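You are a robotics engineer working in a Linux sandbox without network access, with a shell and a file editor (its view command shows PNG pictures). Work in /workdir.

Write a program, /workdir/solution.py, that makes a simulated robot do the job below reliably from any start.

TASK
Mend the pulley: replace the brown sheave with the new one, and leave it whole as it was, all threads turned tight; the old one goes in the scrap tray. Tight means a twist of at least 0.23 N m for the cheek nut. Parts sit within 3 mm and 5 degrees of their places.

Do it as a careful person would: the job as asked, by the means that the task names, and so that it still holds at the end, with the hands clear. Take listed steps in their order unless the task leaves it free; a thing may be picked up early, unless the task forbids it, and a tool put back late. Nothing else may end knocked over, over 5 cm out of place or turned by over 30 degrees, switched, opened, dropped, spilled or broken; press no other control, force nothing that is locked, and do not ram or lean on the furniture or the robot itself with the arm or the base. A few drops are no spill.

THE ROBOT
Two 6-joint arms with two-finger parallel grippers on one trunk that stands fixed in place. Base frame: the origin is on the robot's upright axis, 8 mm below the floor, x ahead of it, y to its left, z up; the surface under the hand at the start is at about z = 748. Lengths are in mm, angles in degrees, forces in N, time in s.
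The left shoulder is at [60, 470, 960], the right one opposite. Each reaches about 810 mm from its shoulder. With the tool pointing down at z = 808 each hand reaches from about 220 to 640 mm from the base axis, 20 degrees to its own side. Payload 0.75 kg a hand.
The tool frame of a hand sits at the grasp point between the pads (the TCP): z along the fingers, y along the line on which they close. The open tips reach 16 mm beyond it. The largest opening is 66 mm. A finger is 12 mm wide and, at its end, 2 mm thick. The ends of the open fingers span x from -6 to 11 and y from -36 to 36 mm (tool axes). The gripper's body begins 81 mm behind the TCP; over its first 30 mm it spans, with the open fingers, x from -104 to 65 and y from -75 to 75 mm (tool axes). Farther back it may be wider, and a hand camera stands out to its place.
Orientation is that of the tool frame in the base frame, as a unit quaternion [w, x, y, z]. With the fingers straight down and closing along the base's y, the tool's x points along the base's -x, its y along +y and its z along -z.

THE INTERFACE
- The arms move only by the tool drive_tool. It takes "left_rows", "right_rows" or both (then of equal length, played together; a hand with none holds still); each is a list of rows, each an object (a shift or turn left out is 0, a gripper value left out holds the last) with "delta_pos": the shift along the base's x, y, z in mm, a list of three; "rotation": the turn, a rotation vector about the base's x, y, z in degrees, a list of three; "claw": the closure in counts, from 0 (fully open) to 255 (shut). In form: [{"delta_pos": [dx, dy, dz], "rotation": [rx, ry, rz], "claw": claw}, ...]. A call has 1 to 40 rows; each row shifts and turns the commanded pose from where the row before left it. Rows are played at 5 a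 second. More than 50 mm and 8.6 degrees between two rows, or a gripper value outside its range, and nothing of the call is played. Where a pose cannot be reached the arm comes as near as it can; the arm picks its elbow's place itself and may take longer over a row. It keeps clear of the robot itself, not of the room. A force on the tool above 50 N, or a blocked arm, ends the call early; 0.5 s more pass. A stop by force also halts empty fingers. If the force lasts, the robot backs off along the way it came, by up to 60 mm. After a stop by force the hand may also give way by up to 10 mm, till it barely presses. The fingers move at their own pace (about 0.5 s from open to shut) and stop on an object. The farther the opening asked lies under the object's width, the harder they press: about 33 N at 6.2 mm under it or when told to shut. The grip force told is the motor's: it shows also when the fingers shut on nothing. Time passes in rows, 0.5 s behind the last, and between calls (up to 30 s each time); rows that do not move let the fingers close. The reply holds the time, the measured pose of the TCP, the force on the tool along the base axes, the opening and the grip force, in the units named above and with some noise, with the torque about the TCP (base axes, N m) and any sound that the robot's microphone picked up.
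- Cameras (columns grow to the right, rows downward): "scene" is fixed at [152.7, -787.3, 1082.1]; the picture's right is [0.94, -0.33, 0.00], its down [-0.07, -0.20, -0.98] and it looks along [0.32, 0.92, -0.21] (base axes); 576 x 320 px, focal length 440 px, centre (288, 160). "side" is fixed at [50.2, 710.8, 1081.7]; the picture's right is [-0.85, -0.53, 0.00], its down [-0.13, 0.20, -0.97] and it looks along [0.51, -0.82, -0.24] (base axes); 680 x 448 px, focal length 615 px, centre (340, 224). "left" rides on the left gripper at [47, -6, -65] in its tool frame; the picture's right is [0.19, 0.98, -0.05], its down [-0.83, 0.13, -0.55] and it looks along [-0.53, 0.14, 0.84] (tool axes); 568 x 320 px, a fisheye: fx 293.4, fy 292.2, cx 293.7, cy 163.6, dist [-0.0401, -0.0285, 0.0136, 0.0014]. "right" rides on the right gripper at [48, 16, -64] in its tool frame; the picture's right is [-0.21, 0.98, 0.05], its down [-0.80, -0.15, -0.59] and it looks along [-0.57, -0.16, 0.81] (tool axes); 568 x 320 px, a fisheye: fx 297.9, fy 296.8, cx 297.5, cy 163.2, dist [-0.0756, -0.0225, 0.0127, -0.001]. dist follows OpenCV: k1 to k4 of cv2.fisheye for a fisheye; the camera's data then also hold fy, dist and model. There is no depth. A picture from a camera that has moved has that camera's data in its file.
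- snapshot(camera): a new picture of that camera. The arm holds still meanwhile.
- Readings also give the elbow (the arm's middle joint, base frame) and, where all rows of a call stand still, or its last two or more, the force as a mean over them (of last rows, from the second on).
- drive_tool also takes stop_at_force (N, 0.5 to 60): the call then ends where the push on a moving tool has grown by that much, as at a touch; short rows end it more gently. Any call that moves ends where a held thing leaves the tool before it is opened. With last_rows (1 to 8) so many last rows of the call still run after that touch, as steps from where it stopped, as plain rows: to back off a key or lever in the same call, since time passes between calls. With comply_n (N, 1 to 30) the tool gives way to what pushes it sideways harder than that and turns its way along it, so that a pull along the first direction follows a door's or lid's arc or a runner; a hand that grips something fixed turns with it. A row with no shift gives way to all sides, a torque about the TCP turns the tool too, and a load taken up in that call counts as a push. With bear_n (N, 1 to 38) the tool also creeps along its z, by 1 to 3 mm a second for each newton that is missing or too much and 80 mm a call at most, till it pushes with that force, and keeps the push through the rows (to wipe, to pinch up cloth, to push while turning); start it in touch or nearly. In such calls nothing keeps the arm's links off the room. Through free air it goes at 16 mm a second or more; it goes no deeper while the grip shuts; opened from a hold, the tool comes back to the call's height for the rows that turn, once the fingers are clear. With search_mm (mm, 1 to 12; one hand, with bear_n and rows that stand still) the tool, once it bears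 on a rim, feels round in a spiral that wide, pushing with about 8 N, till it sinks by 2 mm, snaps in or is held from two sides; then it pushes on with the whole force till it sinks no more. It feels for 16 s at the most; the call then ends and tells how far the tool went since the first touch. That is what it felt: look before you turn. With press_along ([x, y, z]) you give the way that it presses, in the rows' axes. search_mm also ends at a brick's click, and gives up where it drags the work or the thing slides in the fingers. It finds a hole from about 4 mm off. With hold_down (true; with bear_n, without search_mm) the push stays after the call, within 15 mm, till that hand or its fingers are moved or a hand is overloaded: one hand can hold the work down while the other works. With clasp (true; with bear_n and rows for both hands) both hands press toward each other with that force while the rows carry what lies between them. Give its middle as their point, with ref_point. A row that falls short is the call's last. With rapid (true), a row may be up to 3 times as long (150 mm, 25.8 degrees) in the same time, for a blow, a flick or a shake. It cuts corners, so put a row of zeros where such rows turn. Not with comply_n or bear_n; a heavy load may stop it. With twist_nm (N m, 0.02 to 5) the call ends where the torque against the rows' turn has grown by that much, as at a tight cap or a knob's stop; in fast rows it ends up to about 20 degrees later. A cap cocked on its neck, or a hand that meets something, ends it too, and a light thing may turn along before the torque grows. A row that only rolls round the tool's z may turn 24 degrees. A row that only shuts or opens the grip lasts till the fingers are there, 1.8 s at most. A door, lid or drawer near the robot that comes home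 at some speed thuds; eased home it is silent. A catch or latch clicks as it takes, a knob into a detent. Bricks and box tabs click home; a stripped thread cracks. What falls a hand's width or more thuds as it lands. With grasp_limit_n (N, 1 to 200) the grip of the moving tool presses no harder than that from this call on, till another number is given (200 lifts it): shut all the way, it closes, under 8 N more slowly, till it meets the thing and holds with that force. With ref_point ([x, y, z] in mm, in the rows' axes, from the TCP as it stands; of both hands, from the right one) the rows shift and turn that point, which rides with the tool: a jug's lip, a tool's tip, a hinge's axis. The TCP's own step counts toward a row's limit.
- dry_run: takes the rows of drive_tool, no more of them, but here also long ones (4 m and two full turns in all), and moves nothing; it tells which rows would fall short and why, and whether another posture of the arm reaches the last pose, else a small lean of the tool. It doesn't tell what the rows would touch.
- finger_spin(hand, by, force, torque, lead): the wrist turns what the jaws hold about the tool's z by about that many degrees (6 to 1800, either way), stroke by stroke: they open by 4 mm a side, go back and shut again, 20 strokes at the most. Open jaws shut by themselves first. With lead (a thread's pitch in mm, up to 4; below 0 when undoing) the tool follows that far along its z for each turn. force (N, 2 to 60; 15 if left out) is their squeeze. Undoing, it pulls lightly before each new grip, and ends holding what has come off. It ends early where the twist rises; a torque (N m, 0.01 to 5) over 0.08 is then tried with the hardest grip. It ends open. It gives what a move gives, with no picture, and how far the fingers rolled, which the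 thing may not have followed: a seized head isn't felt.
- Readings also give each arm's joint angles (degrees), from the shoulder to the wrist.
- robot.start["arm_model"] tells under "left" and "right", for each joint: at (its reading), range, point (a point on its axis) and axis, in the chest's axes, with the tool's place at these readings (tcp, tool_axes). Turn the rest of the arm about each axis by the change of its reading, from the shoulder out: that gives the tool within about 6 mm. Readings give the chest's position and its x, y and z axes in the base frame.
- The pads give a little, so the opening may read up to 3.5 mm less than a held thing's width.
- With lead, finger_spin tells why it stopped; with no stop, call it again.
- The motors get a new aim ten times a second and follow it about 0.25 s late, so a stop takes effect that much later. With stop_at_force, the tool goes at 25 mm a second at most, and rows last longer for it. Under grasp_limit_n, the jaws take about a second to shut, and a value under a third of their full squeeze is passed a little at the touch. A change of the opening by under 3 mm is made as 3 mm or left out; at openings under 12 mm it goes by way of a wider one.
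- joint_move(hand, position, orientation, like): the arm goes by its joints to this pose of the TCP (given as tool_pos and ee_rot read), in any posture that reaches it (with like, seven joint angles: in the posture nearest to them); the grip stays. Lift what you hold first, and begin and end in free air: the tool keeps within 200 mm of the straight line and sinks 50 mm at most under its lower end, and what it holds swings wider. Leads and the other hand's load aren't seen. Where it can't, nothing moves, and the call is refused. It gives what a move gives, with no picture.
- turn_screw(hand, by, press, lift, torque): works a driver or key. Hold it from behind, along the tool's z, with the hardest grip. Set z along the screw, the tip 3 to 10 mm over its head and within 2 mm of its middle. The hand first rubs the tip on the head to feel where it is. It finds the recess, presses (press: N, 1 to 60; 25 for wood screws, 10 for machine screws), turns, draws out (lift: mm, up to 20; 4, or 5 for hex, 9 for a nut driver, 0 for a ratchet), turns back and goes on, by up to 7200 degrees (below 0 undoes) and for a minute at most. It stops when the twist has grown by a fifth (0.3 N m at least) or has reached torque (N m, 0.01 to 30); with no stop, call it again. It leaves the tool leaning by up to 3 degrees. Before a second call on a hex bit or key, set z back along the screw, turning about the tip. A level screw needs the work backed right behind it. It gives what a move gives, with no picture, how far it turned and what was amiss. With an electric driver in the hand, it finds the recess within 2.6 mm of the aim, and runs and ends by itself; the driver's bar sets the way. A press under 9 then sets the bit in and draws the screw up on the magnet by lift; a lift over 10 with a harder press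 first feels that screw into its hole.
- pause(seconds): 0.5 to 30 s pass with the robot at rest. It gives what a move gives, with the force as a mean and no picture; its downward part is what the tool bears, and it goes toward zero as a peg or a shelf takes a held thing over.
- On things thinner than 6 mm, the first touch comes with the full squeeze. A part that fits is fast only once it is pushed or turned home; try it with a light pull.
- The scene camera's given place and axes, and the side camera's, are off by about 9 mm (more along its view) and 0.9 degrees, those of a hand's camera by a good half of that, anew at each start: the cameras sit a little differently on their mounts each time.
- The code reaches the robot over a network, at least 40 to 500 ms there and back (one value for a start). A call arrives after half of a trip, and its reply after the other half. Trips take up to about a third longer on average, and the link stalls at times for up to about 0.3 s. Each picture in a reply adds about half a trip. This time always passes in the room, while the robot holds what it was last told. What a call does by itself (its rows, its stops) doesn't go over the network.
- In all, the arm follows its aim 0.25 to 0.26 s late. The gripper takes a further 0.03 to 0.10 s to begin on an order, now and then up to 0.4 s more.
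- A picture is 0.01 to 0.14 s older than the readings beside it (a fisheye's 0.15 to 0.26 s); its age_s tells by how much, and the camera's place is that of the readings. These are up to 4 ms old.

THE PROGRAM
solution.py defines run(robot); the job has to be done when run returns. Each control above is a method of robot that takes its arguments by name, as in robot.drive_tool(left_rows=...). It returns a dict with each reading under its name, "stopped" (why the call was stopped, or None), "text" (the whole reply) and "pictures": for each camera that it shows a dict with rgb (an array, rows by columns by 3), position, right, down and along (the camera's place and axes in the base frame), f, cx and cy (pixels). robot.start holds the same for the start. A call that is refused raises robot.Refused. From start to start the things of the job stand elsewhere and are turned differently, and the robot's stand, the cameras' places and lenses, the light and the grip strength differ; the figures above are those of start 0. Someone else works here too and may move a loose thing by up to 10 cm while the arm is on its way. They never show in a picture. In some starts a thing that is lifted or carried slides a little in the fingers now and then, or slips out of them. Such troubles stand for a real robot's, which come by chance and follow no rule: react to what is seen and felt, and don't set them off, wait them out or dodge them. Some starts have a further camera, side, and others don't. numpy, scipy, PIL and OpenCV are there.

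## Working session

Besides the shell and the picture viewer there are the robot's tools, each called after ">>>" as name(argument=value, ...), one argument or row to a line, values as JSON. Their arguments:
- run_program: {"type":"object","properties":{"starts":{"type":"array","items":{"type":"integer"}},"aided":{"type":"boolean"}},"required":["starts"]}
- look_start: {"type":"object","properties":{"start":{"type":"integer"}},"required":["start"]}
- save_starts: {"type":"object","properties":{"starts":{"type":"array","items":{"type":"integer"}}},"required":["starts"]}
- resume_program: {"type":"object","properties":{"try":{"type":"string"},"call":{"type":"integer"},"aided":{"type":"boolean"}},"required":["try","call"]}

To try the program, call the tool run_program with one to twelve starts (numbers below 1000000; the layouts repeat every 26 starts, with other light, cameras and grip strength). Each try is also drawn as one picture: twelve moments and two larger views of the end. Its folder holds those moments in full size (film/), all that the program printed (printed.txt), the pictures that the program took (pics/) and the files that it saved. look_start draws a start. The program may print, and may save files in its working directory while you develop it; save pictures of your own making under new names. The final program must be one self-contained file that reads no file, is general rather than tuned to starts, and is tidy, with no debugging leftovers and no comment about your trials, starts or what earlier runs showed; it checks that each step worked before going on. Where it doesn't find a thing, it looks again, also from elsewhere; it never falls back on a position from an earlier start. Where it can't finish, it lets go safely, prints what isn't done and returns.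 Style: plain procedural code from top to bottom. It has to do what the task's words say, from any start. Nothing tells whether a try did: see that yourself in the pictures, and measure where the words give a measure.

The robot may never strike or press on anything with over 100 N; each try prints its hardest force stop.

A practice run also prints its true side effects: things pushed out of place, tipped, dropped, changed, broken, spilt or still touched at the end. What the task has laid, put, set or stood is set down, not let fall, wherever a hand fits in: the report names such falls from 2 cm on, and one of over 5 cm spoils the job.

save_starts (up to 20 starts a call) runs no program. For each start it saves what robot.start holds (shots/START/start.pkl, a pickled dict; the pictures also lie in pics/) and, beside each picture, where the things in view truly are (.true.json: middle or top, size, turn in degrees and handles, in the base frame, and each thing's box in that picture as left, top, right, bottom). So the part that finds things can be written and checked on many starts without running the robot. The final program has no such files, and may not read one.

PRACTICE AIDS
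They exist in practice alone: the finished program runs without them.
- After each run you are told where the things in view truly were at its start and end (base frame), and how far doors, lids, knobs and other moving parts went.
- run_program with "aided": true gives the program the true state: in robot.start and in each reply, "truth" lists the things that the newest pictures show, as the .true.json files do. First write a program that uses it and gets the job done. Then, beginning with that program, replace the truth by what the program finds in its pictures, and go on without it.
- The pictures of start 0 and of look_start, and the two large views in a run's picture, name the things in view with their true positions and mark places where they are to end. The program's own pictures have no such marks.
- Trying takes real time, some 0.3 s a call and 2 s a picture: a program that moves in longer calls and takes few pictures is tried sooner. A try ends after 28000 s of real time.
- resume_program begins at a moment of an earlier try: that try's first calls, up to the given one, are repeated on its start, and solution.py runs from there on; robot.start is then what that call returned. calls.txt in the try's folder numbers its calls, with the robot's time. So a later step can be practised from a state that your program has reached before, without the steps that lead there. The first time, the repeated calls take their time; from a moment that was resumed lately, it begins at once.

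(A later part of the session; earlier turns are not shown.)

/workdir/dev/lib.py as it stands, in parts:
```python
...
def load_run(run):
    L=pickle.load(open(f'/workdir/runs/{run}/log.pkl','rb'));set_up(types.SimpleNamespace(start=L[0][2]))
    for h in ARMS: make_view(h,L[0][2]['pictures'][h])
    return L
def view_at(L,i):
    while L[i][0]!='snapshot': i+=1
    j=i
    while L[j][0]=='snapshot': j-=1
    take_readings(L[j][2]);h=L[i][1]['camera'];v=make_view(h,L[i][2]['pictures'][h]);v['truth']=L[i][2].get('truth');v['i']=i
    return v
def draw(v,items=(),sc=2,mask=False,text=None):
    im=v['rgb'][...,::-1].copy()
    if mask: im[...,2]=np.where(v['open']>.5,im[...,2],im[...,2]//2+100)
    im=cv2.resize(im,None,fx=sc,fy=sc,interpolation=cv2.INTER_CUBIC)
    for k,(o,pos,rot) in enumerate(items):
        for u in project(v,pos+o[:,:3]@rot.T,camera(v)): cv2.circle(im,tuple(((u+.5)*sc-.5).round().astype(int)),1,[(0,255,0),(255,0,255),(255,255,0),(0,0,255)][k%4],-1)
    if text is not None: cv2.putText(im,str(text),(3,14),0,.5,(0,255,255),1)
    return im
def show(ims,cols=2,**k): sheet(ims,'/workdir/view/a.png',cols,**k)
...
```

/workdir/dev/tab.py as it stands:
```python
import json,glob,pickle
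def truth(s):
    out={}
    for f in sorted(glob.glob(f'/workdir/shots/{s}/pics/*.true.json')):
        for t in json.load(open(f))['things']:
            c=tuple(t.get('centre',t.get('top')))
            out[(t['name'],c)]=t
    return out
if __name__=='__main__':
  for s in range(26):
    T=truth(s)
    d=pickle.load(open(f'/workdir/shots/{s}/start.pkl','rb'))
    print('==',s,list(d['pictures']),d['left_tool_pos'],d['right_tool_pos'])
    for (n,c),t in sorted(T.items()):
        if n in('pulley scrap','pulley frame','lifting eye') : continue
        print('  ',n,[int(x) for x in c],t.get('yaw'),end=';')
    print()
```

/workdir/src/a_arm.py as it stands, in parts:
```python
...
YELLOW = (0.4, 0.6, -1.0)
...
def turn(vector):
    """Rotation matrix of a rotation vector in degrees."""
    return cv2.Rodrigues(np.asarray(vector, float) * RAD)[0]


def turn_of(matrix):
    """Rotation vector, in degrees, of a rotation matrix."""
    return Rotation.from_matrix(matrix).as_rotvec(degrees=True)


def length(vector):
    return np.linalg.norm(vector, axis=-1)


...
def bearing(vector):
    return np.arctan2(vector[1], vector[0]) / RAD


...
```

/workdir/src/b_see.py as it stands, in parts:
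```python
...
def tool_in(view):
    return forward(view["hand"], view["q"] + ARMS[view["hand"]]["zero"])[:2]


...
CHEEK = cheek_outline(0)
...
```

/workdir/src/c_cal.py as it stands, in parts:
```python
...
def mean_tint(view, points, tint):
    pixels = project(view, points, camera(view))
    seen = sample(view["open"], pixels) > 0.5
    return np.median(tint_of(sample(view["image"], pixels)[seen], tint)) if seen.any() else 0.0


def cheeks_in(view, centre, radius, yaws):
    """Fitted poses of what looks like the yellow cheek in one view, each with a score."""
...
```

```bash
cd /workdir && cat src/b_see.py
```

```text
# ---------------------------------------------------------------- the hand cameras

def make_view(hand, picture):
    """A hand camera's picture together with the joint readings at which it was taken."""
    arm = ARMS[hand]
    axes = Rotation.from_matrix(np.array([picture[k] for k in ("right", "down", "along")]).T).as_matrix()
    if "bracket" not in arm:
        pos, rot, _ = forward(hand, arm["q"])
        arm["bracket"] = rot.T @ (picture["position"] - pos), rot.T @ axes
    rot = axes @ arm["bracket"][1].T
    q = inverse(hand, picture["position"] - rot @ arm["bracket"][0], rot, arm["q"])
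    image = cv2.GaussianBlur(np.asarray(picture["rgb"], np.float32), (0, 0), 0.7)
    view = dict(picture, hand=hand, q=q, image=image, opening=arm["opening"])
    mask_fingers(view)
    return view


def look(hand):
    return make_view(hand, W["robot"].snapshot(camera=hand)["pictures"][hand])


def mount(hand):
    """Calibrated place and axes of the camera in the tool frame."""
    arm = ARMS[hand]
    return arm["bracket"][0] + arm["skew"][:3], turn(arm["skew"][3:]) @ arm["bracket"][1]


def tool_in(view):
    return forward(view["hand"], view["q"] + ARMS[view["hand"]]["zero"])[:2]


def camera(view):
    pos, rot = tool_in(view)
    place, axes = mount(view["hand"])
    return pos + rot @ place, rot @ axes


def project(view, points, eye):
    """Pixels of points, seen by the fisheye with the place and axes eye."""
    x, y, z = np.moveaxis((points - eye[0]) @ eye[1], -1, 0)
    radius = np.hypot(x, y) + 1e-9
    angle = np.minimum(np.arctan2(radius, z), 1.4)
    scale = angle * np.polyval([*view["dist"][::-1], 1], angle ** 2) / radius
    return np.stack([view["cx"] + view["f"] * scale * x, view["cy"] + view["fy"] * scale * y], -1)


def sample(image, pixels):
    flat = np.asarray(pixels, np.float32).reshape(-1, pixels.shape[-2], 2)
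    values = cv2.remap(image, flat, None, cv2.INTER_LINEAR, borderMode=cv2.BORDER_REPLICATE)
    return values.reshape(pixels.shape[:-1] + image.shape[2:])


def cover(view, pixels):
    """Mark the hull of these pixels as hidden."""
    hull = cv2.convexHull(np.round(pixels).astype(np.int32))
    cv2.fillConvexPoly(view["open"], hull, 0)
    cv2.polylines(view["open"], [hull], True, 0, 6)


def mask_fingers(view):
    rows, columns = np.indices(view["image"].shape[:2])
    view["open"] = (np.hypot(columns - view["cx"], rows - view["cy"]) < 0.93 * view["f"]).astype(np.float32)
    cv2.rectangle(view["open"], (0, 0), view["open"].shape[::-1], 0, 6)
    for side in (-1, 1):
        slices = np.array([[[x, side * (view["opening"] / 2 + y), z] for x in xs for y in ys]
                           for z, xs, ys in FINGER])
        for a, b in zip(slices, slices[1:]):
            cover(view, project(view, np.linspace(a, b, 5).reshape(-1, 3), mount(view["hand"])))


# ---------------------------------------------------------------- outlines and their fit

def polygon(corners, z, step=2.5, drop=0.0):
    """Edge points of an anticlockwise polygon: place, tangent, outward normal, depth of the wall."""
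    edges = []
    for a, b in zip(corners, np.roll(corners, -1, 0)):
        count = max(round(length(b - a) / step), 1)
        dx, dy = unit(b - a)
        edges += [[*(a + (b - a) * (k + 0.5) / count), z, dx, dy, 0, dy, -dx, 0, drop] for k in range(count)]
    return np.array(edges)


def ring(radius, count, first=0.0):
    return radius * np.array([heading(first + 360 * k / count) for k in range(count)])


def circle(radius, z, count):
    return polygon(ring(radius / np.cos(np.pi / count), count)[:, :2], z, step=100)


def cheek_outline(z):
    corners = np.vstack([ring(33, 20), ring(18, 20) + [SPAN, 0, 0]])[:, :2].astype(np.float32)
    return polygon(cv2.convexHull(corners)[:, 0].astype(float), z, 3, 1.5)


def finger_outline(opening):
    edges = []
    for side in (-1, 1):
        for a, b, count, out in FINGER_EDGES:
            a, b = (np.array([a, b]) + [0, opening / 2, 0]) * [1, side, 1]
            edges += [[*p, *unit(b - a), *out, 0] for p in np.linspace(a, b, count + 2)[1:-1]]
    return np.array(edges)


def tint_of(colours, tint):
    return np.log(colours + 16) @ np.float32(tint)


def edge_lines(view, eye, outline, pos, rot):
    """Pixels of an outline, with the directions along it and outward across it."""
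    points = outline[:, :3] + 0.1 * np.array([0 * outline[:, :3], outline[:, 3:6], outline[:, 6:9]])
    pixels, ahead, out = project(view, pos + points @ rot.T, eye)
    along = unit(ahead - pixels)
    across = along[:, ::-1] * [-1, 1]
    return pixels, along, across * np.sign(np.sum(across * (out - pixels), 1))[:, None]


def find_edges(view, eye, outline, pos, rot, reach, tint=None):
    """Look across each edge point of an outline for the picture's edge, up to reach pixels away."""
    facing = np.sum(outline[:, 6:9] * unit((eye[0] - pos) @ rot - outline[:, :3]), 1)
    own = outline[:, :3] - np.outer(outline[:, 9] * (facing > 0), UP)
    pixels, along, across = edge_lines(view, eye, np.c_[own, outline[:, 3:]], pos, rot)
    steps = np.arange(-reach - 3, reach + 3.1, 0.25)
    grid = pixels[:, None] + across[:, None] * steps[:, None]
    profile = sum(sample(view["image"], grid + k * along[:, None]) for k in (-1, 0, 1)) / 3
    slope = 4 * gaussian_filter1d(profile, 2, axis=1, order=1)[:, 11:-11]
    if tint is None:
        strength = length(slope) / np.sqrt(3)
    else:
        shade = tint_of(profile, tint)
        strength = -(slope @ np.float32(tint)) * (shade[:, :-22] - shade[:, 22:] > 0.1)
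    left, middle, right = strength[:, :-2], strength[:, 1:-1], strength[:, 2:]
    steps = steps[12:-12]
    peaks = (middle > left) & (middle >= right) & (middle > 1.5) & (left > 0) & (right > 0)
    best = np.argmax(peaks * np.sqrt(abs(middle)) * np.exp(-(steps / reach) ** 2 / 2), 1)
    pick = np.arange(len(best)), best
    offset = steps[best] + (left[pick] - right[pick]) / (left + right - 2 * middle - 1e-6)[pick] / 8
    seen = sample(view["open"], pixels) > 0.5
    good = peaks[pick] & seen
    return {"own": own[good], "pixels": (pixels + across * offset[:, None])[good], "across": across[good],
            "noise": np.where((facing > 0.05) & (outline[:, 9] > 0), 1.2, 0.4)[good], "seen": int(seen.sum())}


def edge_misses(view, eye, edges, pos, rot):
    pixels = project(view, pos + edges["own"] @ rot.T, eye)
    return np.sum((pixels - edges["pixels"]) * edges["across"], 1) / edges["noise"]


def solve(misses, start, slack, width, rounds=3):
    """Robust least squares for parameters that lie within about slack of zero."""
    x, slack = np.array(start, float), np.asarray(slack, float)
    for _ in range(rounds):
        now = misses(x)
        jac = np.array([(misses(x + 1e-3 * e) - now) / 1e-3 for e in np.eye(len(x))])
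        weighted = jac / (1 + (now / width) ** 2) ** 2 / 4
        x -= np.linalg.solve(weighted @ jac.T + np.diag(slack ** -2), weighted @ now + x / slack ** 2)
    return x


def fit(views, outline, pos, rot, slack, tint=None, reach=8):
    """Fit an outline to the views; slack tells how freely it shifts and turns.

    Returns its pose, the share of the edge points in view that lie on an edge, and the share in view.
    """
    eyes = [camera(view) for view in views]
    x = np.zeros(6)
    for width in np.geomspace(reach, 2, 6):
        found = [find_edges(v, eye, outline, pos + x[:3], turn(x[3:]) @ rot, round(width), tint)
                 for v, eye in zip(views, eyes)]

        def misses(x):
            axes = turn(x[3:]) @ rot
            return np.concatenate([edge_misses(*each, pos + x[:3], axes) for each in zip(views, eyes, found)])

        x = solve(misses, x, slack, 1.5 * width)
    seen = sum(edges["seen"] for edges in found)
    return {"pos": pos + x[:3], "rot": turn(x[3:]) @ rot, "match": np.sum(abs(misses(x)) < 2) / (seen + 3),
            "seen": seen / len(outline)}


def plan_view(view, centre, radius, cell):
    """The picture as seen from above on the level plane through centre: places, colours, visibility."""
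    steps = np.arange(-radius, radius + cell / 2, cell)
    places = centre + np.stack(np.meshgrid(steps, steps, [0]), -1)[:, :, 0]
    pixels = project(view, places, camera(view))
    return places, sample(view["image"], pixels), sample(view["open"], pixels)


def candidates(views, outline, centre, radius, yaws, tint=None, count=5):
    """The level poses near centre, and at its height, where an outline matches the views best."""
    extent = length(outline[:, :2]).max()
    cell = float(np.clip(extent / 25, 0.6, 2.0))
    half = int(extent / cell) + 2
    field, seen = 0, 0
    for view in views:
        places, colours, visible = plan_view(view, centre, radius + extent, cell)
        shade = np.log(colours + 16) if tint is None else tint_of(colours, tint)
        shade = cv2.GaussianBlur(shade, (0, 0), 0.8)
        slope = np.gradient(shade, axis=1) + 1j * np.gradient(shade, axis=0)
        if tint is None:
            slope = np.sum(slope ** 2, -1)
        field = field + visible * slope / (abs(slope) + (0.003 if tint is None else 0.05))
        seen = seen + visible
    scores = []
    for yaw in yaws:
        points, normals = outline[:, :3] @ turn([0, 0, -yaw]), outline[:, 6:9] @ turn([0, 0, -yaw])
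        normals = normals[:, 0] + 1j * normals[:, 1]
        kernel = np.zeros((2 * half + 1, 2 * half + 1), np.complex64)
        cells = np.round(points[:, 1::-1] / cell).astype(int) + half
        np.add.at(kernel, tuple(cells.T), normals ** 2 if tint is None else -normals)
        real, imaginary, weight = (cv2.filter2D(np.float32(a), -1, np.float32(k), borderType=cv2.BORDER_CONSTANT)
                                   for a, k in ((field.real, kernel.real), (field.imag, kernel.imag), (seen, abs(kernel))))
        scores.append((real + imaginary) / (weight + 0.3 * len(outline)))
    best, which = np.max(scores, 0), np.argmax(scores, 0)
    best[length(places - centre) > radius] = -1
    found = []
    for _ in range(count):
        spot = np.unravel_index(best.argmax(), best.shape)
        if best[spot] > 0.1:
            found.append((places[spot], turn([0, 0, yaws[which[spot]]])))
        best[length(places - places[spot]) < extent / 5] = -1
    return found


CHEEK = cheek_outline(0)
BOTH_CHEEKS = np.vstack([CHEEK, cheek_outline(-53)])
```

```bash
cd /workdir && cat src/c_cal.py && cat dev/t4.py dev/devlog.py dev/build.py dev/lib.py
```

```text
# ---------------------------------------------------------------- calibration

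def place_camera(views):
    """Find roughly where the camera sits on its bracket from the outline of the fingers."""
    hand = views[0]["hand"]
    steps = np.arange(-11, 11.1)
    place, axes = ARMS[hand]["bracket"]
    shifts = np.stack(np.meshgrid(steps, steps, 2 * steps), -1).reshape(-1, 1, 3) @ axes.T
    score = 0
    for view in views:
        outline = finger_outline(view["opening"])
        shade = np.log(cv2.GaussianBlur(view["image"], (0, 0), 1.0) + 16)
        across = 4 * edge_lines(view, (place, axes), outline, np.zeros(3), np.eye(3))[2]
        pixels = project(view, outline[:, :3], (place + shifts, axes))
        step = sample(shade, pixels + across) - sample(shade, pixels - across)
        score = score + (np.minimum(length(step), 0.4) + np.clip(step[..., 0] - step[..., 2], -0.2, 0.2)).sum(1)
    ARMS[hand]["skew"] = np.r_[shifts[score.argmax(), 0], 0, 0, 0]


def adjust(views, guesses):
    """Fit the arms' zero errors, their cameras' seats and the pulley's pose to views of the whole pulley."""
    whole = [dict(view, open=np.ones_like(view["open"])) for view in views]
    origin = np.median([guess["pos"] for guess in guesses], 0)
    yaw = bearing(sum(guess["rot"][:, 0] for guess in guesses))
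    cheeks = [find_edges(v, camera(v), CHEEK, g["pos"], g["rot"], 2, YELLOW) for v, g in zip(views, guesses)]
    x = np.concatenate([np.r_[arm["zero"], arm["skew"]] for arm in ARMS.values()] + [np.zeros(4)])
    slack = ([0.5, 0.3, 0.4] + [2] * 3 + [5] * 3 + [0.4] * 3) * 2 + [50] * 4

    def pose(x):
        for arm, own in zip(ARMS.values(), x[:24].reshape(2, 2, 6)):
            arm["zero"], arm["skew"] = own
        return origin + x[24:27], turn([0, 0, yaw + x[27]])

    def misses(x):
        pos, rot = pose(x)
        return np.concatenate(
            [edge_misses(v, camera(v), e, pos, rot) for v, e in zip(views, cheeks)]
            + [edge_misses(v, mount(v["hand"]), e, np.zeros(3), np.eye(3)) for v, e in zip(views, fingers)])

    for reach, widths in ((7, (150, 50, 20, 8)), (5, (8, 5)), (3, (4, 3)), (2, (2.5,))):
        fingers = [find_edges(v, mount(v["hand"]), finger_outline(v["opening"]), np.zeros(3), np.eye(3), reach)
                   for v in whole]
        for width in widths:
            x = solve(misses, x, slack, width)
        pos, rot = pose(x)
        for view in views:
            mask_fingers(view)
        cheeks = [find_edges(v, camera(v), BOTH_CHEEKS, pos, rot, reach // 2 + 1, YELLOW) for v in views]
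    return pos, rot


def viewpoint(hand, target, distance, swing=0.0, tilt=(0.0, 0.0)):
    """A tool pose that shows the target above the fingers, leaning outward as far as the reach demands."""
    out = outward(hand, target)
    for lean in range(0, 50, 2):
        rot = turn(tilt[1] * heading(out) - (lean + tilt[0]) * heading(out + 90)) @ grip_axes(out + swing)
        pos = target - rot @ [8 - 0.3 * distance, 0, distance]
        if stretch(hand, pos, rot) < REACH:
            break
    return pos, rot


def peer(hand, target, distance, swing=0.0, tilt=(0.0, 0.0), opening=None):
    """Take a picture of a place from about that distance."""
    pos, rot = viewpoint(hand, target, distance, swing, tilt)
    pos[2] = max(pos[2], W["clear"])
    travel(hand, pos, rot, W["clear"], opening)
    return look(hand)


def withdraw(hand):
    """Take a hand up and out to its own side."""
    pos = ARMS[hand]["point"][1] + [270, 0, 50]
    pos[1] = 0.7 * pos[1] + (W["pulley"][0][1] - 40 if "pulley" in W else 0)
    if length(tool(hand)[0] - pos) > 30:
        travel(hand, pos, grip_axes(outward(hand, pos)), W["clear"] + 20)


def take_turn(hand):
    for other in ARMS:
        if other != hand:
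            withdraw(other)


def mean_tint(view, points, tint):
    pixels = project(view, points, camera(view))
    seen = sample(view["open"], pixels) > 0.5
    return np.median(tint_of(sample(view["image"], pixels)[seen], tint)) if seen.any() else 0.0


def cheeks_in(view, centre, radius, yaws):
    """Fitted poses of what looks like the yellow cheek in one view, each with a score."""
    found = []
    for pos, rot in candidates([view], CHEEK, centre, radius, yaws, YELLOW, 4):
        guess = fit([view], CHEEK, pos, rot, [20, 20, 15, 3, 3, 10], YELLOW)
        face = guess["pos"] + (CHEEK[:, :3] - 5 * CHEEK[:, 6:9]) @ guess["rot"].T
        guess["score"] = guess["match"] * guess["seen"] ** 0.5 * min(mean_tint(view, face, YELLOW), 1)
        if guess["rot"][2, 2] > np.cos(9 * RAD):
            found.append(guess)
    return sorted(found, key=lambda guess: -guess["score"])


def view_pulley(hand, guess):
    """Look at the pulley from several sides; returns the views that show it and its pose in each."""
    take_turn(hand)
    views, guesses = [], []
    for k, (distance, swing, tilt, opening) in enumerate(CALIBRATION_VIEWS):
        view = peer(hand, guess["pos"] + 32 * guess["rot"][:, 0], distance, swing, tilt, opening)
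        found = cheeks_in(view, guess["pos"], 60, bearing(guess["rot"][:, 0]) + np.arange(-8, 9, 4))
        if found and found[0]["score"] > 0.4:
            views.append(view)
            guesses.append(found[0])
            guess = dict(found[0], pos=np.median([g["pos"] for g in guesses], 0))
            W["clear"] = guess["pos"][2] + 65
        if len(views) < k - 1:
            break
    return views, guesses


def calibrate():
    """Find the pulley, then calibrate both arms on it."""
    start = W["robot"].start
    views = [make_view(hand, start["pictures"][hand]) for hand in ARMS]
    middle = np.array([450, 0, BENCH + 82])
    for x, y in ((440, 40), (400, 170), (520, 110), (350, 60)):
        W["clear"] = middle[2] + 120
        for hand, side in (("left", 1), ("right", -1)):
            take_turn(hand)
            views.append(peer(hand, np.array([x, side * y, middle[2]]), 190, 25 * side, opening=12))
        found = [guess for view in views for guess in cheeks_in(view, middle, 350, np.arange(0, 360, 6))
                 if guess["score"] > 0.35 and stretch(nearest_hand(guess["pos"]), guess["pos"], grip_axes(0)) < 690]
        for guess in sorted(found, key=lambda guess: -guess["score"])[:3]:
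            views, guesses = [], []
            for hand in ("right", "left"):
                own, poses = view_pulley(hand, guess)
                if len(own) < len(CALIBRATION_VIEWS) - 2:
                    break
                place_camera(own)
                views, guesses = views + own, guesses + [
                    fit([v], CHEEK, g["pos"] + tool_in(v)[1] @ ARMS[hand]["skew"][:3], g["rot"], [9] * 3 + [2] * 3, YELLOW)
                    for v, g in zip(own, poses)]
            else:
                pos, rot = adjust(views, guesses)
                check = fit(views, CHEEK, pos, rot, [0.01] * 6, YELLOW, 2)
                note('calibrated', len(views), check["match"], pos, bearing(rot[:, 0]), *[np.r_[a["zero"], a["skew"]].round(1) for a in ARMS.values()])  #dev
                if check["match"] > 0.6:
                    W.update(pulley=(pos, rot), table=pos[2] - 82, clear=pos[2] + 55, views=views)
                    return True
            for arm in ARMS.values():
                arm.update(zero=np.zeros(6), skew=np.zeros(6))
        views = []
    return False
def body(robot):
    set_up(robot);ok=calibrate();print(ok,W['reply']['clock'])
    P,R=W['pulley']
    for h,sg in(('left',1),('right',-1)):
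        take_turn(h)
        for dx,dy,sw in((-110,40,60),(-50,230,0),(50,300,0)):
            t=P+32*R[:,0]+[dx,sg*dy,-82];W['views'].append(peer(h,t,250,-sw*sg,opening=12))
    withdraw('right')
    _pk.dump(({k:v for k,v in W.items() if k!='robot'},ARMS),open('state.pkl','wb'))
    for h in ARMS:
        take_turn(h);T=P+40*R[:,0]+11*UP;G=np.array([8.5,0,16])
        for lean in range(3,40):
            A=grip_axes(outward(h,T),lean)
            if stretch(h,T-A@G,A)<REACH: break
        if lean>22: continue
        travel(h,T-A@G+12*UP,A,W['clear'],4);move(h,T-A@G+5*UP,A,1);o=[]
        for k in range(6):
            p,r=tool(h);z=(p+r@G-T)[2];play(h,[posture(h,T-A@G+(z-1.5)*UP,A)],press=.5+k*.4);p,r=tool(h);o.append((p+r@G-T).round(1))
        note('touch',h,lean,*o)
    withdraw(h)

# ================= development harness
import pickle as _pk, time as _time, traceback as _tb, types as _ty
np.set_printoptions(suppress=True, linewidth=220, precision=2)
_LOG = []; _OUT = []
def note(*a):
    _OUT.append(f"[{len(_LOG)-1}] " + ' '.join(' '.join(str(np.round(x, 2) if isinstance(x, (float, np.ndarray)) else x).split()) for x in a))
def truth(name, r=None):
    if r is None: r = [l[2] for l in _LOG if l[2].get('truth')][-1]
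    return [t for t in r['truth'] if t['name'] == name]
def tell(*names):
    for n in names: note('   truth', n, [(t['centre'], t['yaw'], t['tilt']) for t in truth(n)])
def _wrap(robot):
    w = _ty.SimpleNamespace(start=robot.start, Refused=robot.Refused)
    _LOG.append(('start', {}, robot.start))
    def mk(n):
        def f(**kw):
            r = getattr(robot, n)(**kw); _LOG.append((n, kw, r))
            ex = {k: v for k, v in r.items() if not any(s in k for s in ('_tool_pos', '_ee_rot', '_wrist_force', '_torque', '_opening', '_grasp_force', '_joint angles', '_elbow', 'chest', 'clock', 'text', 'pictures', 'truth', 'joints allow', 'mean force', 'taken', 'stops so far', 'stopped in row')) and v is not None}
            if ex: note('  !!', n, str(ex)[:150])
            return r
        return f
    for n in ('drive_tool', 'snapshot', 'finger_spin', 'pause', 'joint_move', 'dry_run'): setattr(w, n, mk(n))
    return w
def _main(robot, fn):
    t = _time.time()
    try: fn(_wrap(robot))
    except Exception:
        note(_tb.format_exc()); print(_tb.format_exc()[-900:]); raise
    finally:
        note('real time', _time.time() - t)
        _pk.dump(_LOG, open('log.pkl', 'wb')); open('out.txt', 'w').write('\n'.join(_OUT) + '\n')
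import sys,glob,re
src='\n\n'.join(open(f).read() for f in sorted(glob.glob('/workdir/src/*.py')))
mode=sys.argv[1]
if mode=='final':
    src=''.join(l for l in src.splitlines(True) if not l.rstrip().endswith('#dev'))
elif mode=='dev':
    src+=open('/workdir/dev/devlog.py').read()+'\n_run=run\ndef run(robot): _main(robot,_run)\n'
else:
    src+=open('/workdir/dev/devlog.py').read()+'\n'+open(mode).read()+'\ndef run(robot): _main(robot,body)\n'
open('/workdir/solution.py','w').write(src)
compile(src,'solution.py','exec')
# load src as a namespace for offline work
import glob,pickle,types,sys,json
sys.path.insert(0,'/workdir/dev')
exec(compile('\n\n'.join(open(f).read() for f in sorted(glob.glob('/workdir/src/*.py'))),'src','exec'))
from sheet import sheet
from tab import truth as truth0
np.set_printoptions(suppress=True,linewidth=220,precision=2)
def note(*a): pass
def tell(*a): pass
def load_start(s):
    st=pickle.load(open(f'/workdir/shots/{s}/start.pkl','rb'));set_up(types.SimpleNamespace(start=st))
    return [make_view(h,st['pictures'][h]) for h in ARMS],{n:t for (n,c),t in truth0(s).items()}
def load_run(run):
    L=pickle.load(open(f'/workdir/runs/{run}/log.pkl','rb'));set_up(types.SimpleNamespace(start=L[0][2]))
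    for h in ARMS: make_view(h,L[0][2]['pictures'][h])
    return L
def view_at(L,i):
    while L[i][0]!='snapshot': i+=1
    j=i
    while L[j][0]=='snapshot': j-=1
    take_readings(L[j][2]);h=L[i][1]['camera'];v=make_view(h,L[i][2]['pictures'][h]);v['truth']=L[i][2].get('truth');v['i']=i
    return v
def draw(v,items=(),sc=2,mask=False,text=None):
    im=v['rgb'][...,::-1].copy()
    if mask: im[...,2]=np.where(v['open']>.5,im[...,2],im[...,2]//2+100)
    im=cv2.resize(im,None,fx=sc,fy=sc,interpolation=cv2.INTER_CUBIC)
    for k,(o,pos,rot) in enumerate(items):
        for u in project(v,pos+o[:,:3]@rot.T,camera(v)): cv2.circle(im,tuple(((u+.5)*sc-.5).round().astype(int)),1,[(0,255,0),(255,0,255),(255,255,0),(0,0,255)][k%4],-1)
    if text is not None: cv2.putText(im,str(text),(3,14),0,.5,(0,255,255),1)
    return im
def show(ims,cols=2,**k): sheet(ims,'/workdir/view/a.png',cols,**k)
def use_cal(s):
    C,pos,rot=pickle.load(open('/workdir/dev/cal.pkl','rb'))[s]
    for h in ARMS: ARMS[h]['zero'],ARMS[h]['skew']=C[h]
    return pos,rot
def rect(v,pos,rot,r,s,marks=()):
    g=np.arange(-r,r,1/s);P=np.stack(np.meshgrid(g,-g,[0]),-1)[:,:,0]
    im=np.ascontiguousarray(cv2.remap(v['rgb'],project(v,pos+P@rot.T,camera(v)).astype(np.float32),None,cv2.INTER_CUBIC)[...,::-1])
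    for m in marks:
        for p in ring(m,12): cv2.circle(im,(int(round((p[0]+r)*s)),int(round((r-p[1])*s))),1,(0,255,0),-1)
    return im
```

```bash
cd /workdir && cat dev/tab.py dev/sheet.py dev/pk.py && cat > dev/d1.py <<'E'
from lib import *
s=int(sys.argv[1])
L=load_run(f'011_start{s}')
T={n:t for (n,c),t in truth0(s).items()}
print({n:(t.get('centre'),t.get('yaw')) for n,t in T.items()})
idx=[i for i,l in enumerate(L) if l[0]=='snapshot']
print(len(L),idx)
ims=[]
for i in idx[:int(sys.argv[2])]:
    v=view_at(L,i);ims.append(draw(v,sc=1,text=f"{i} {v['hand']}"))
show(ims,4)
E
cd dev && python3 d1.py 2 16 | cut -c1-1500; cat ../runs/011_start2/out.txt | head -20 | cut -c1-200
```

```text
import json,glob,pickle
def truth(s):
    out={}
    for f in sorted(glob.glob(f'/workdir/shots/{s}/pics/*.true.json')):
        for t in json.load(open(f))['things']:
            c=tuple(t.get('centre',t.get('top')))
            out[(t['name'],c)]=t
    return out
if __name__=='__main__':
  for s in range(26):
    T=truth(s)
    d=pickle.load(open(f'/workdir/shots/{s}/start.pkl','rb'))
    print('==',s,list(d['pictures']),d['left_tool_pos'],d['right_tool_pos'])
    for (n,c),t in sorted(T.items()):
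        if n in('pulley scrap','pulley frame','lifting eye') : continue
        print('  ',n,[int(x) for x in c],t.get('yaw'),end=';')
    print()
import cv2,numpy as np,sys,glob
def sheet(files,out,cols=3,scale=1.0,crop=None,label=True):
    ims=[]
    for f in files:
        im=cv2.imread(f) if isinstance(f,str) else f
        if crop: im=im[crop[1]:crop[3],crop[0]:crop[2]]
        im=cv2.resize(im,None,fx=scale,fy=scale,interpolation=cv2.INTER_CUBIC if scale>=1 else cv2.INTER_AREA)
        if label and isinstance(f,str): cv2.putText(im,f.split('/')[-1][:-4],(3,14),0,0.5,(0,255,255),1)
        ims.append(im)
    h=max(i.shape[0] for i in ims);w=max(i.shape[1] for i in ims)
    rows=(len(ims)+cols-1)//cols
    S=np.zeros((rows*h,cols*w,3),np.uint8)
    for k,i in enumerate(ims): S[k//cols*h:k//cols*h+i.shape[0],k%cols*w:k%cols*w+i.shape[1]]=i
    cv2.imwrite(out,S)
if __name__=='__main__':
    sheet(sys.argv[4:],sys.argv[1],int(sys.argv[2]),float(sys.argv[3]))
# pk.py run cols scale idx...  -> view/a.png of logged snapshots (next snapshot at or after idx)
import sys,pickle,cv2,numpy as np
sys.path.insert(0,'/workdir/dev')
from sheet import sheet
L=pickle.load(open(f'/workdir/runs/{sys.argv[1]}/log.pkl','rb'));ims=[]
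for i in map(int,sys.argv[4:]):
    while L[i][0]!='snapshot': i+=1
    p=L[i][2]['pictures'][L[i][1]['camera']]
    im=np.ascontiguousarray(p['rgb'][...,::-1]);cv2.putText(im,str(i),(3,14),0,.5,(0,255,255),1);ims.append(im)
sheet(ims,'/workdir/view/a.png',int(sys.argv[2]),float(sys.argv[3]))
{'new sheave': ([465.0, 155.0, 757.0], 66.0), 'divider disc': ([440.0, -78.0, 791.0], -84.0), 'black sheave': ([440.0, -78.0, 805.0], -84.0), 'lifting eye': ([451.0, -187.0, 791.0], -84.0), 'upper cheek': ([443.0, -111.0, 823.0], -84.0), 'cheek nut': ([448.0, -158.0, 825.0], 108.0), 'brown sheave': ([440.0, -78.0, 777.0], -84.0), 'pulley scrap': (None, -145.0), 'scrap tray': ([430.0, -395.0, 762.0], -145.0), 'pulley parts board': ([462.0, 150.0, 746.0], -87.0), 'pulley spanner': ([323.0, -411.0, 760.0], -90.0), 'pulley frame': ([443.0, -111.0, 797.0], -84.0), 'pulley jig': ([445.0, -128.0, 752.0], -84.0), 'leaflet': ([760.0, -226.0, 870.0], -84.0)}
97 [3, 6, 8, 10, 12, 14, 16, 18, 20, 22, 24, 26, 28, 30, 32, 34, 36, 38, 40, 42, 44, 46, 48, 50, 53, 56, 59, 62, 64, 66, 68, 70, 72, 74, 76, 78, 80, 82, 84, 86, 88, 90, 93, 96]
[96] Traceback (most recent call last): File "solution.py", line 679, in _main try: fn(_wrap(robot)) ~~^^^^^^^^^^^^^^ File "solution.py", line 688, in body P,R=W['pulley'] ~^^^^^^^^^^ KeyError: 'pulle
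[96] real time 137.44
```

View /workdir/view/a.png

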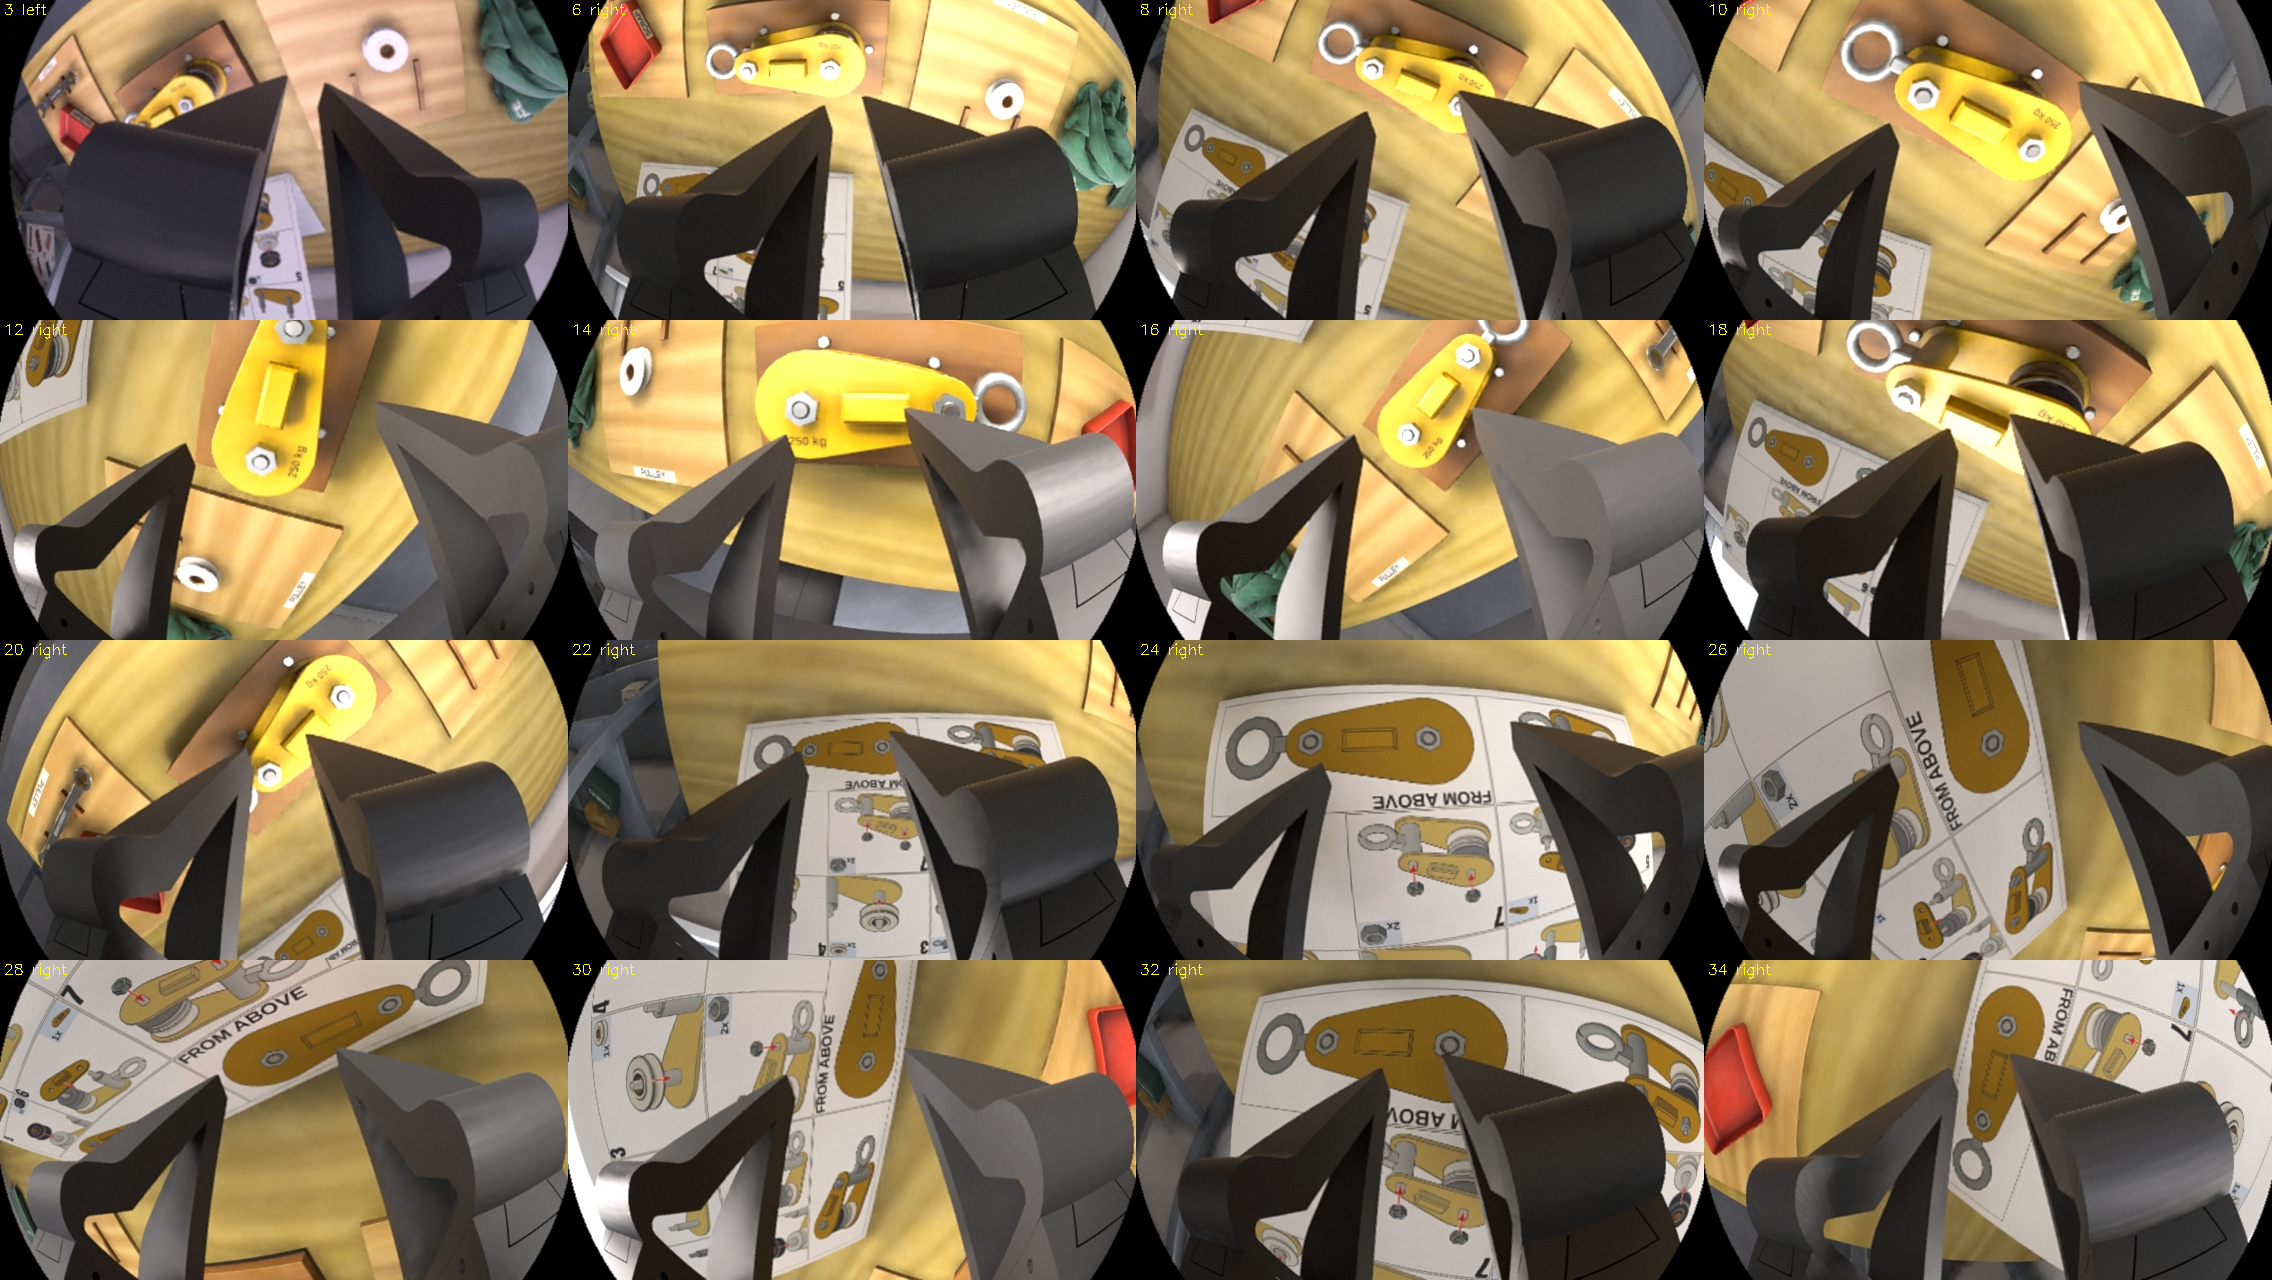

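```bash
cd /workdir && cat > dev/d2.py <<'E'
from lib import *
def true_pose(s):
    T={n:t for (n,c),t in truth0(s).items()}
    c=T['upper cheek'];R=turn([0,0,c['yaw']])
    return np.r_[T['black sheave']['centre'][:2],T['black sheave']['centre'][2]+15],R
if __name__=='__main__':
  for s in map(int,sys.argv[1:]):
    L=load_run(f'011_start{s}');P,R=true_pose(s)
    idx=[i for i,l in enumerate(L) if l[0]=='snapshot']
    print('==',s,P,len(idx))
    for i in idx[:20]:
        v=view_at(L,i)
        if length(tool_in(v)[0]-P-32*R[:,0])>260: continue
        f=cheeks_in(v,P,60,bearing(R[:,0])+np.arange(-8,9,4))
        if f:
            g=f[0];face=g["pos"] + (CHEEK[:, :3] - 5 * CHEEK[:, 6:9]) @ g["rot"].T
            print(i,v['hand'][0],'sc %.2f m %.2f seen %.2f tint %.2f'%(g['score'],g['match'],g['seen'],mean_tint(v,face,YELLOW)),(g['pos']-P).round(0),turn_of(g['rot']@R.T).round(1))
        else: print(i,v['hand'][0],'none')
E
cd dev && python3 d2.py 2 3 5 9 | head -90
```

```text
== 2 [440. -78. 820.] 44
6 r sc 0.25 m 0.38 seen 1.00 tint 0.66 [-24.   3.   7.] [ 6.3 -1.9 10.6]
8 r sc 0.54 m 0.72 seen 0.86 tint 0.82 [-12.   4.  -7.] [-0.4  1.3  1. ]
10 r sc 0.75 m 0.80 seen 1.00 tint 0.94 [-9.  4. -1.] [3.4 2.  1.8]
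12 r sc 0.87 m 0.97 seen 0.82 tint 1.14 [-8. -4. -5.] [1.4 1.7 1.1]
14 r sc 0.29 m 0.36 seen 0.82 tint 0.88 [  0. -17.  -8.] [-0.7 -4.   0.1]
16 r sc 0.64 m 0.74 seen 0.94 tint 0.89 [-8. -9. -6.] [-1.8  1.2 -1.2]
18 r sc 0.16 m 0.35 seen 0.66 tint 0.56 [ -5.  32. -31.] [-1.5  6.1  3.9]
20 r sc 0.26 m 0.39 seen 0.81 tint 0.75 [-15.  20. -14.] [-0.1  1.   1.3]
== 3 [449.  86. 821.] 36
3 l sc 0.25 m 0.38 seen 1.00 tint 0.66 [ -6.  12. -27.] [-2.5  5.   0.5]
6 r sc 0.19 m 0.38 seen 1.00 tint 0.50 [ 3. -4. -0.] [-0.5 -0.5 -7.4]
8 r sc 0.37 m 0.88 seen 0.21 tint 0.92 [ 1. 12. -9.] [0.6 0.8 0.7]
10 r none
12 r sc 0.33 m 0.83 seen 0.41 tint 0.63 [-3.  3. -2.] [0.9 2.  0.9]
14 r sc 0.26 m 0.81 seen 0.12 tint 0.91 [ 9. -3.  4.] [-0.5  0.7 -3.7]
16 r sc 0.09 m 0.40 seen 0.31 tint 0.42 [48. 36.  5.] [ 0.1 -0.1  8.3]
18 r none
20 r none
23 l sc 0.42 m 0.57 seen 1.00 tint 0.74 [ -8.  10. -24.] [-6.   5.2 -0.9]
28 r sc 0.25 m 0.44 seen 0.85 tint 0.62 [-0. -2. -2.] [-0.2  0.  -0.8]
30 r sc 0.55 m 0.88 seen 0.85 tint 0.68 [-3. -3. -1.] [-1.4 -0.4 -1.7]
32 r sc 0.60 m 0.96 seen 0.87 tint 0.67 [-2. -5. -2.] [ 0.3  0.1 -1.1]
34 r sc 0.46 m 0.89 seen 0.81 tint 0.58 [ 1. -5. -1.] [-0.2  0.9 -0.8]
36 r sc 0.49 m 0.84 seen 1.00 tint 0.58 [ 0. -5.  2.] [-1.1 -0.8 -2. ]
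38 r sc 0.13 m 0.42 seen 0.80 tint 0.36 [-2.  0. -3.] [1.9 2.7 0.9]
40 r sc 0.17 m 0.39 seen 0.92 tint 0.46 [ -4.  -0. -36.] [ 2.1  3.2 -2.1]
43 l sc 0.60 m 0.90 seen 0.74 tint 0.77 [ 5.  5. -5.] [ 1.7 -1.8 -0.6]
== 5 [491. 104. 815.] 14
3 l sc 0.39 m 0.52 seen 0.91 tint 0.78 [-12.  -1. -19.] [0.4 6.5 4.1]
8 r sc 0.17 m 0.35 seen 0.96 tint 0.50 [-15. -17. -13.] [-4.  -0.2  6.6]
10 r sc 0.15 m 0.29 seen 1.00 tint 0.53 [  7.  36. -13.] [ 1.7  1.1 -1. ]
12 r sc 0.11 m 0.33 seen 0.23 tint 0.66 [  9. -44.  -5.] [-0.7 -0.1  7.1]
20 r sc 0.19 m 0.36 seen 1.00 tint 0.51 [ -6. -13. -24.] [-3.8 -1.3  2.9]
22 r sc 0.14 m 0.27 seen 1.00 tint 0.50 [ 5. 34. -7.] [ 2.1  1.5 -0.1]
24 r sc 0.08 m 0.18 seen 0.29 tint 0.77 [  7. -36. -15.] [-0.8  1.9 -4.9]
27 l sc 0.26 m 0.44 seen 1.00 tint 0.59 [ -6.   8. -17.] [-0.1  0.3 -1.7]
== 9 [466. 103. 818.] 32
3 l sc 0.32 m 0.54 seen 1.00 tint 0.59 [-21. -19. -56.] [1.4 4.7 4.9]
6 r sc 0.26 m 0.78 seen 0.40 tint 0.52 [ 39. -33.   9.] [  1.3   0.1 -12.2]
15 l sc 0.29 m 0.48 seen 1.00 tint 0.61 [-34.  -7.  -3.] [ 0.1 -1.1  6.6]
```

```bash
cd /workdir && cat > dev/d3.py <<'E'
from d2 import *
ims=[]
for a in sys.argv[1:]:
    s,ii=a.split(':');s=int(s)
    L=load_run(f'011_start{s}');P,R=true_pose(s)
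    for i in map(int,ii.split(',')):
        v=view_at(L,i)
        f=cheeks_in(v,P,60,bearing(R[:,0])+np.arange(-8,9,4))
        ims.append(draw(v,[(CHEEK,g['pos'],g['rot']) for g in f[:1]],sc=1,text=f'{s}:{i}'))
show(ims,3)
E
cd dev && python3 d3.py 2:14,20 3:3,6,38,40 5:3,8,10,27 9:3,15
```

```text
(no output)
```

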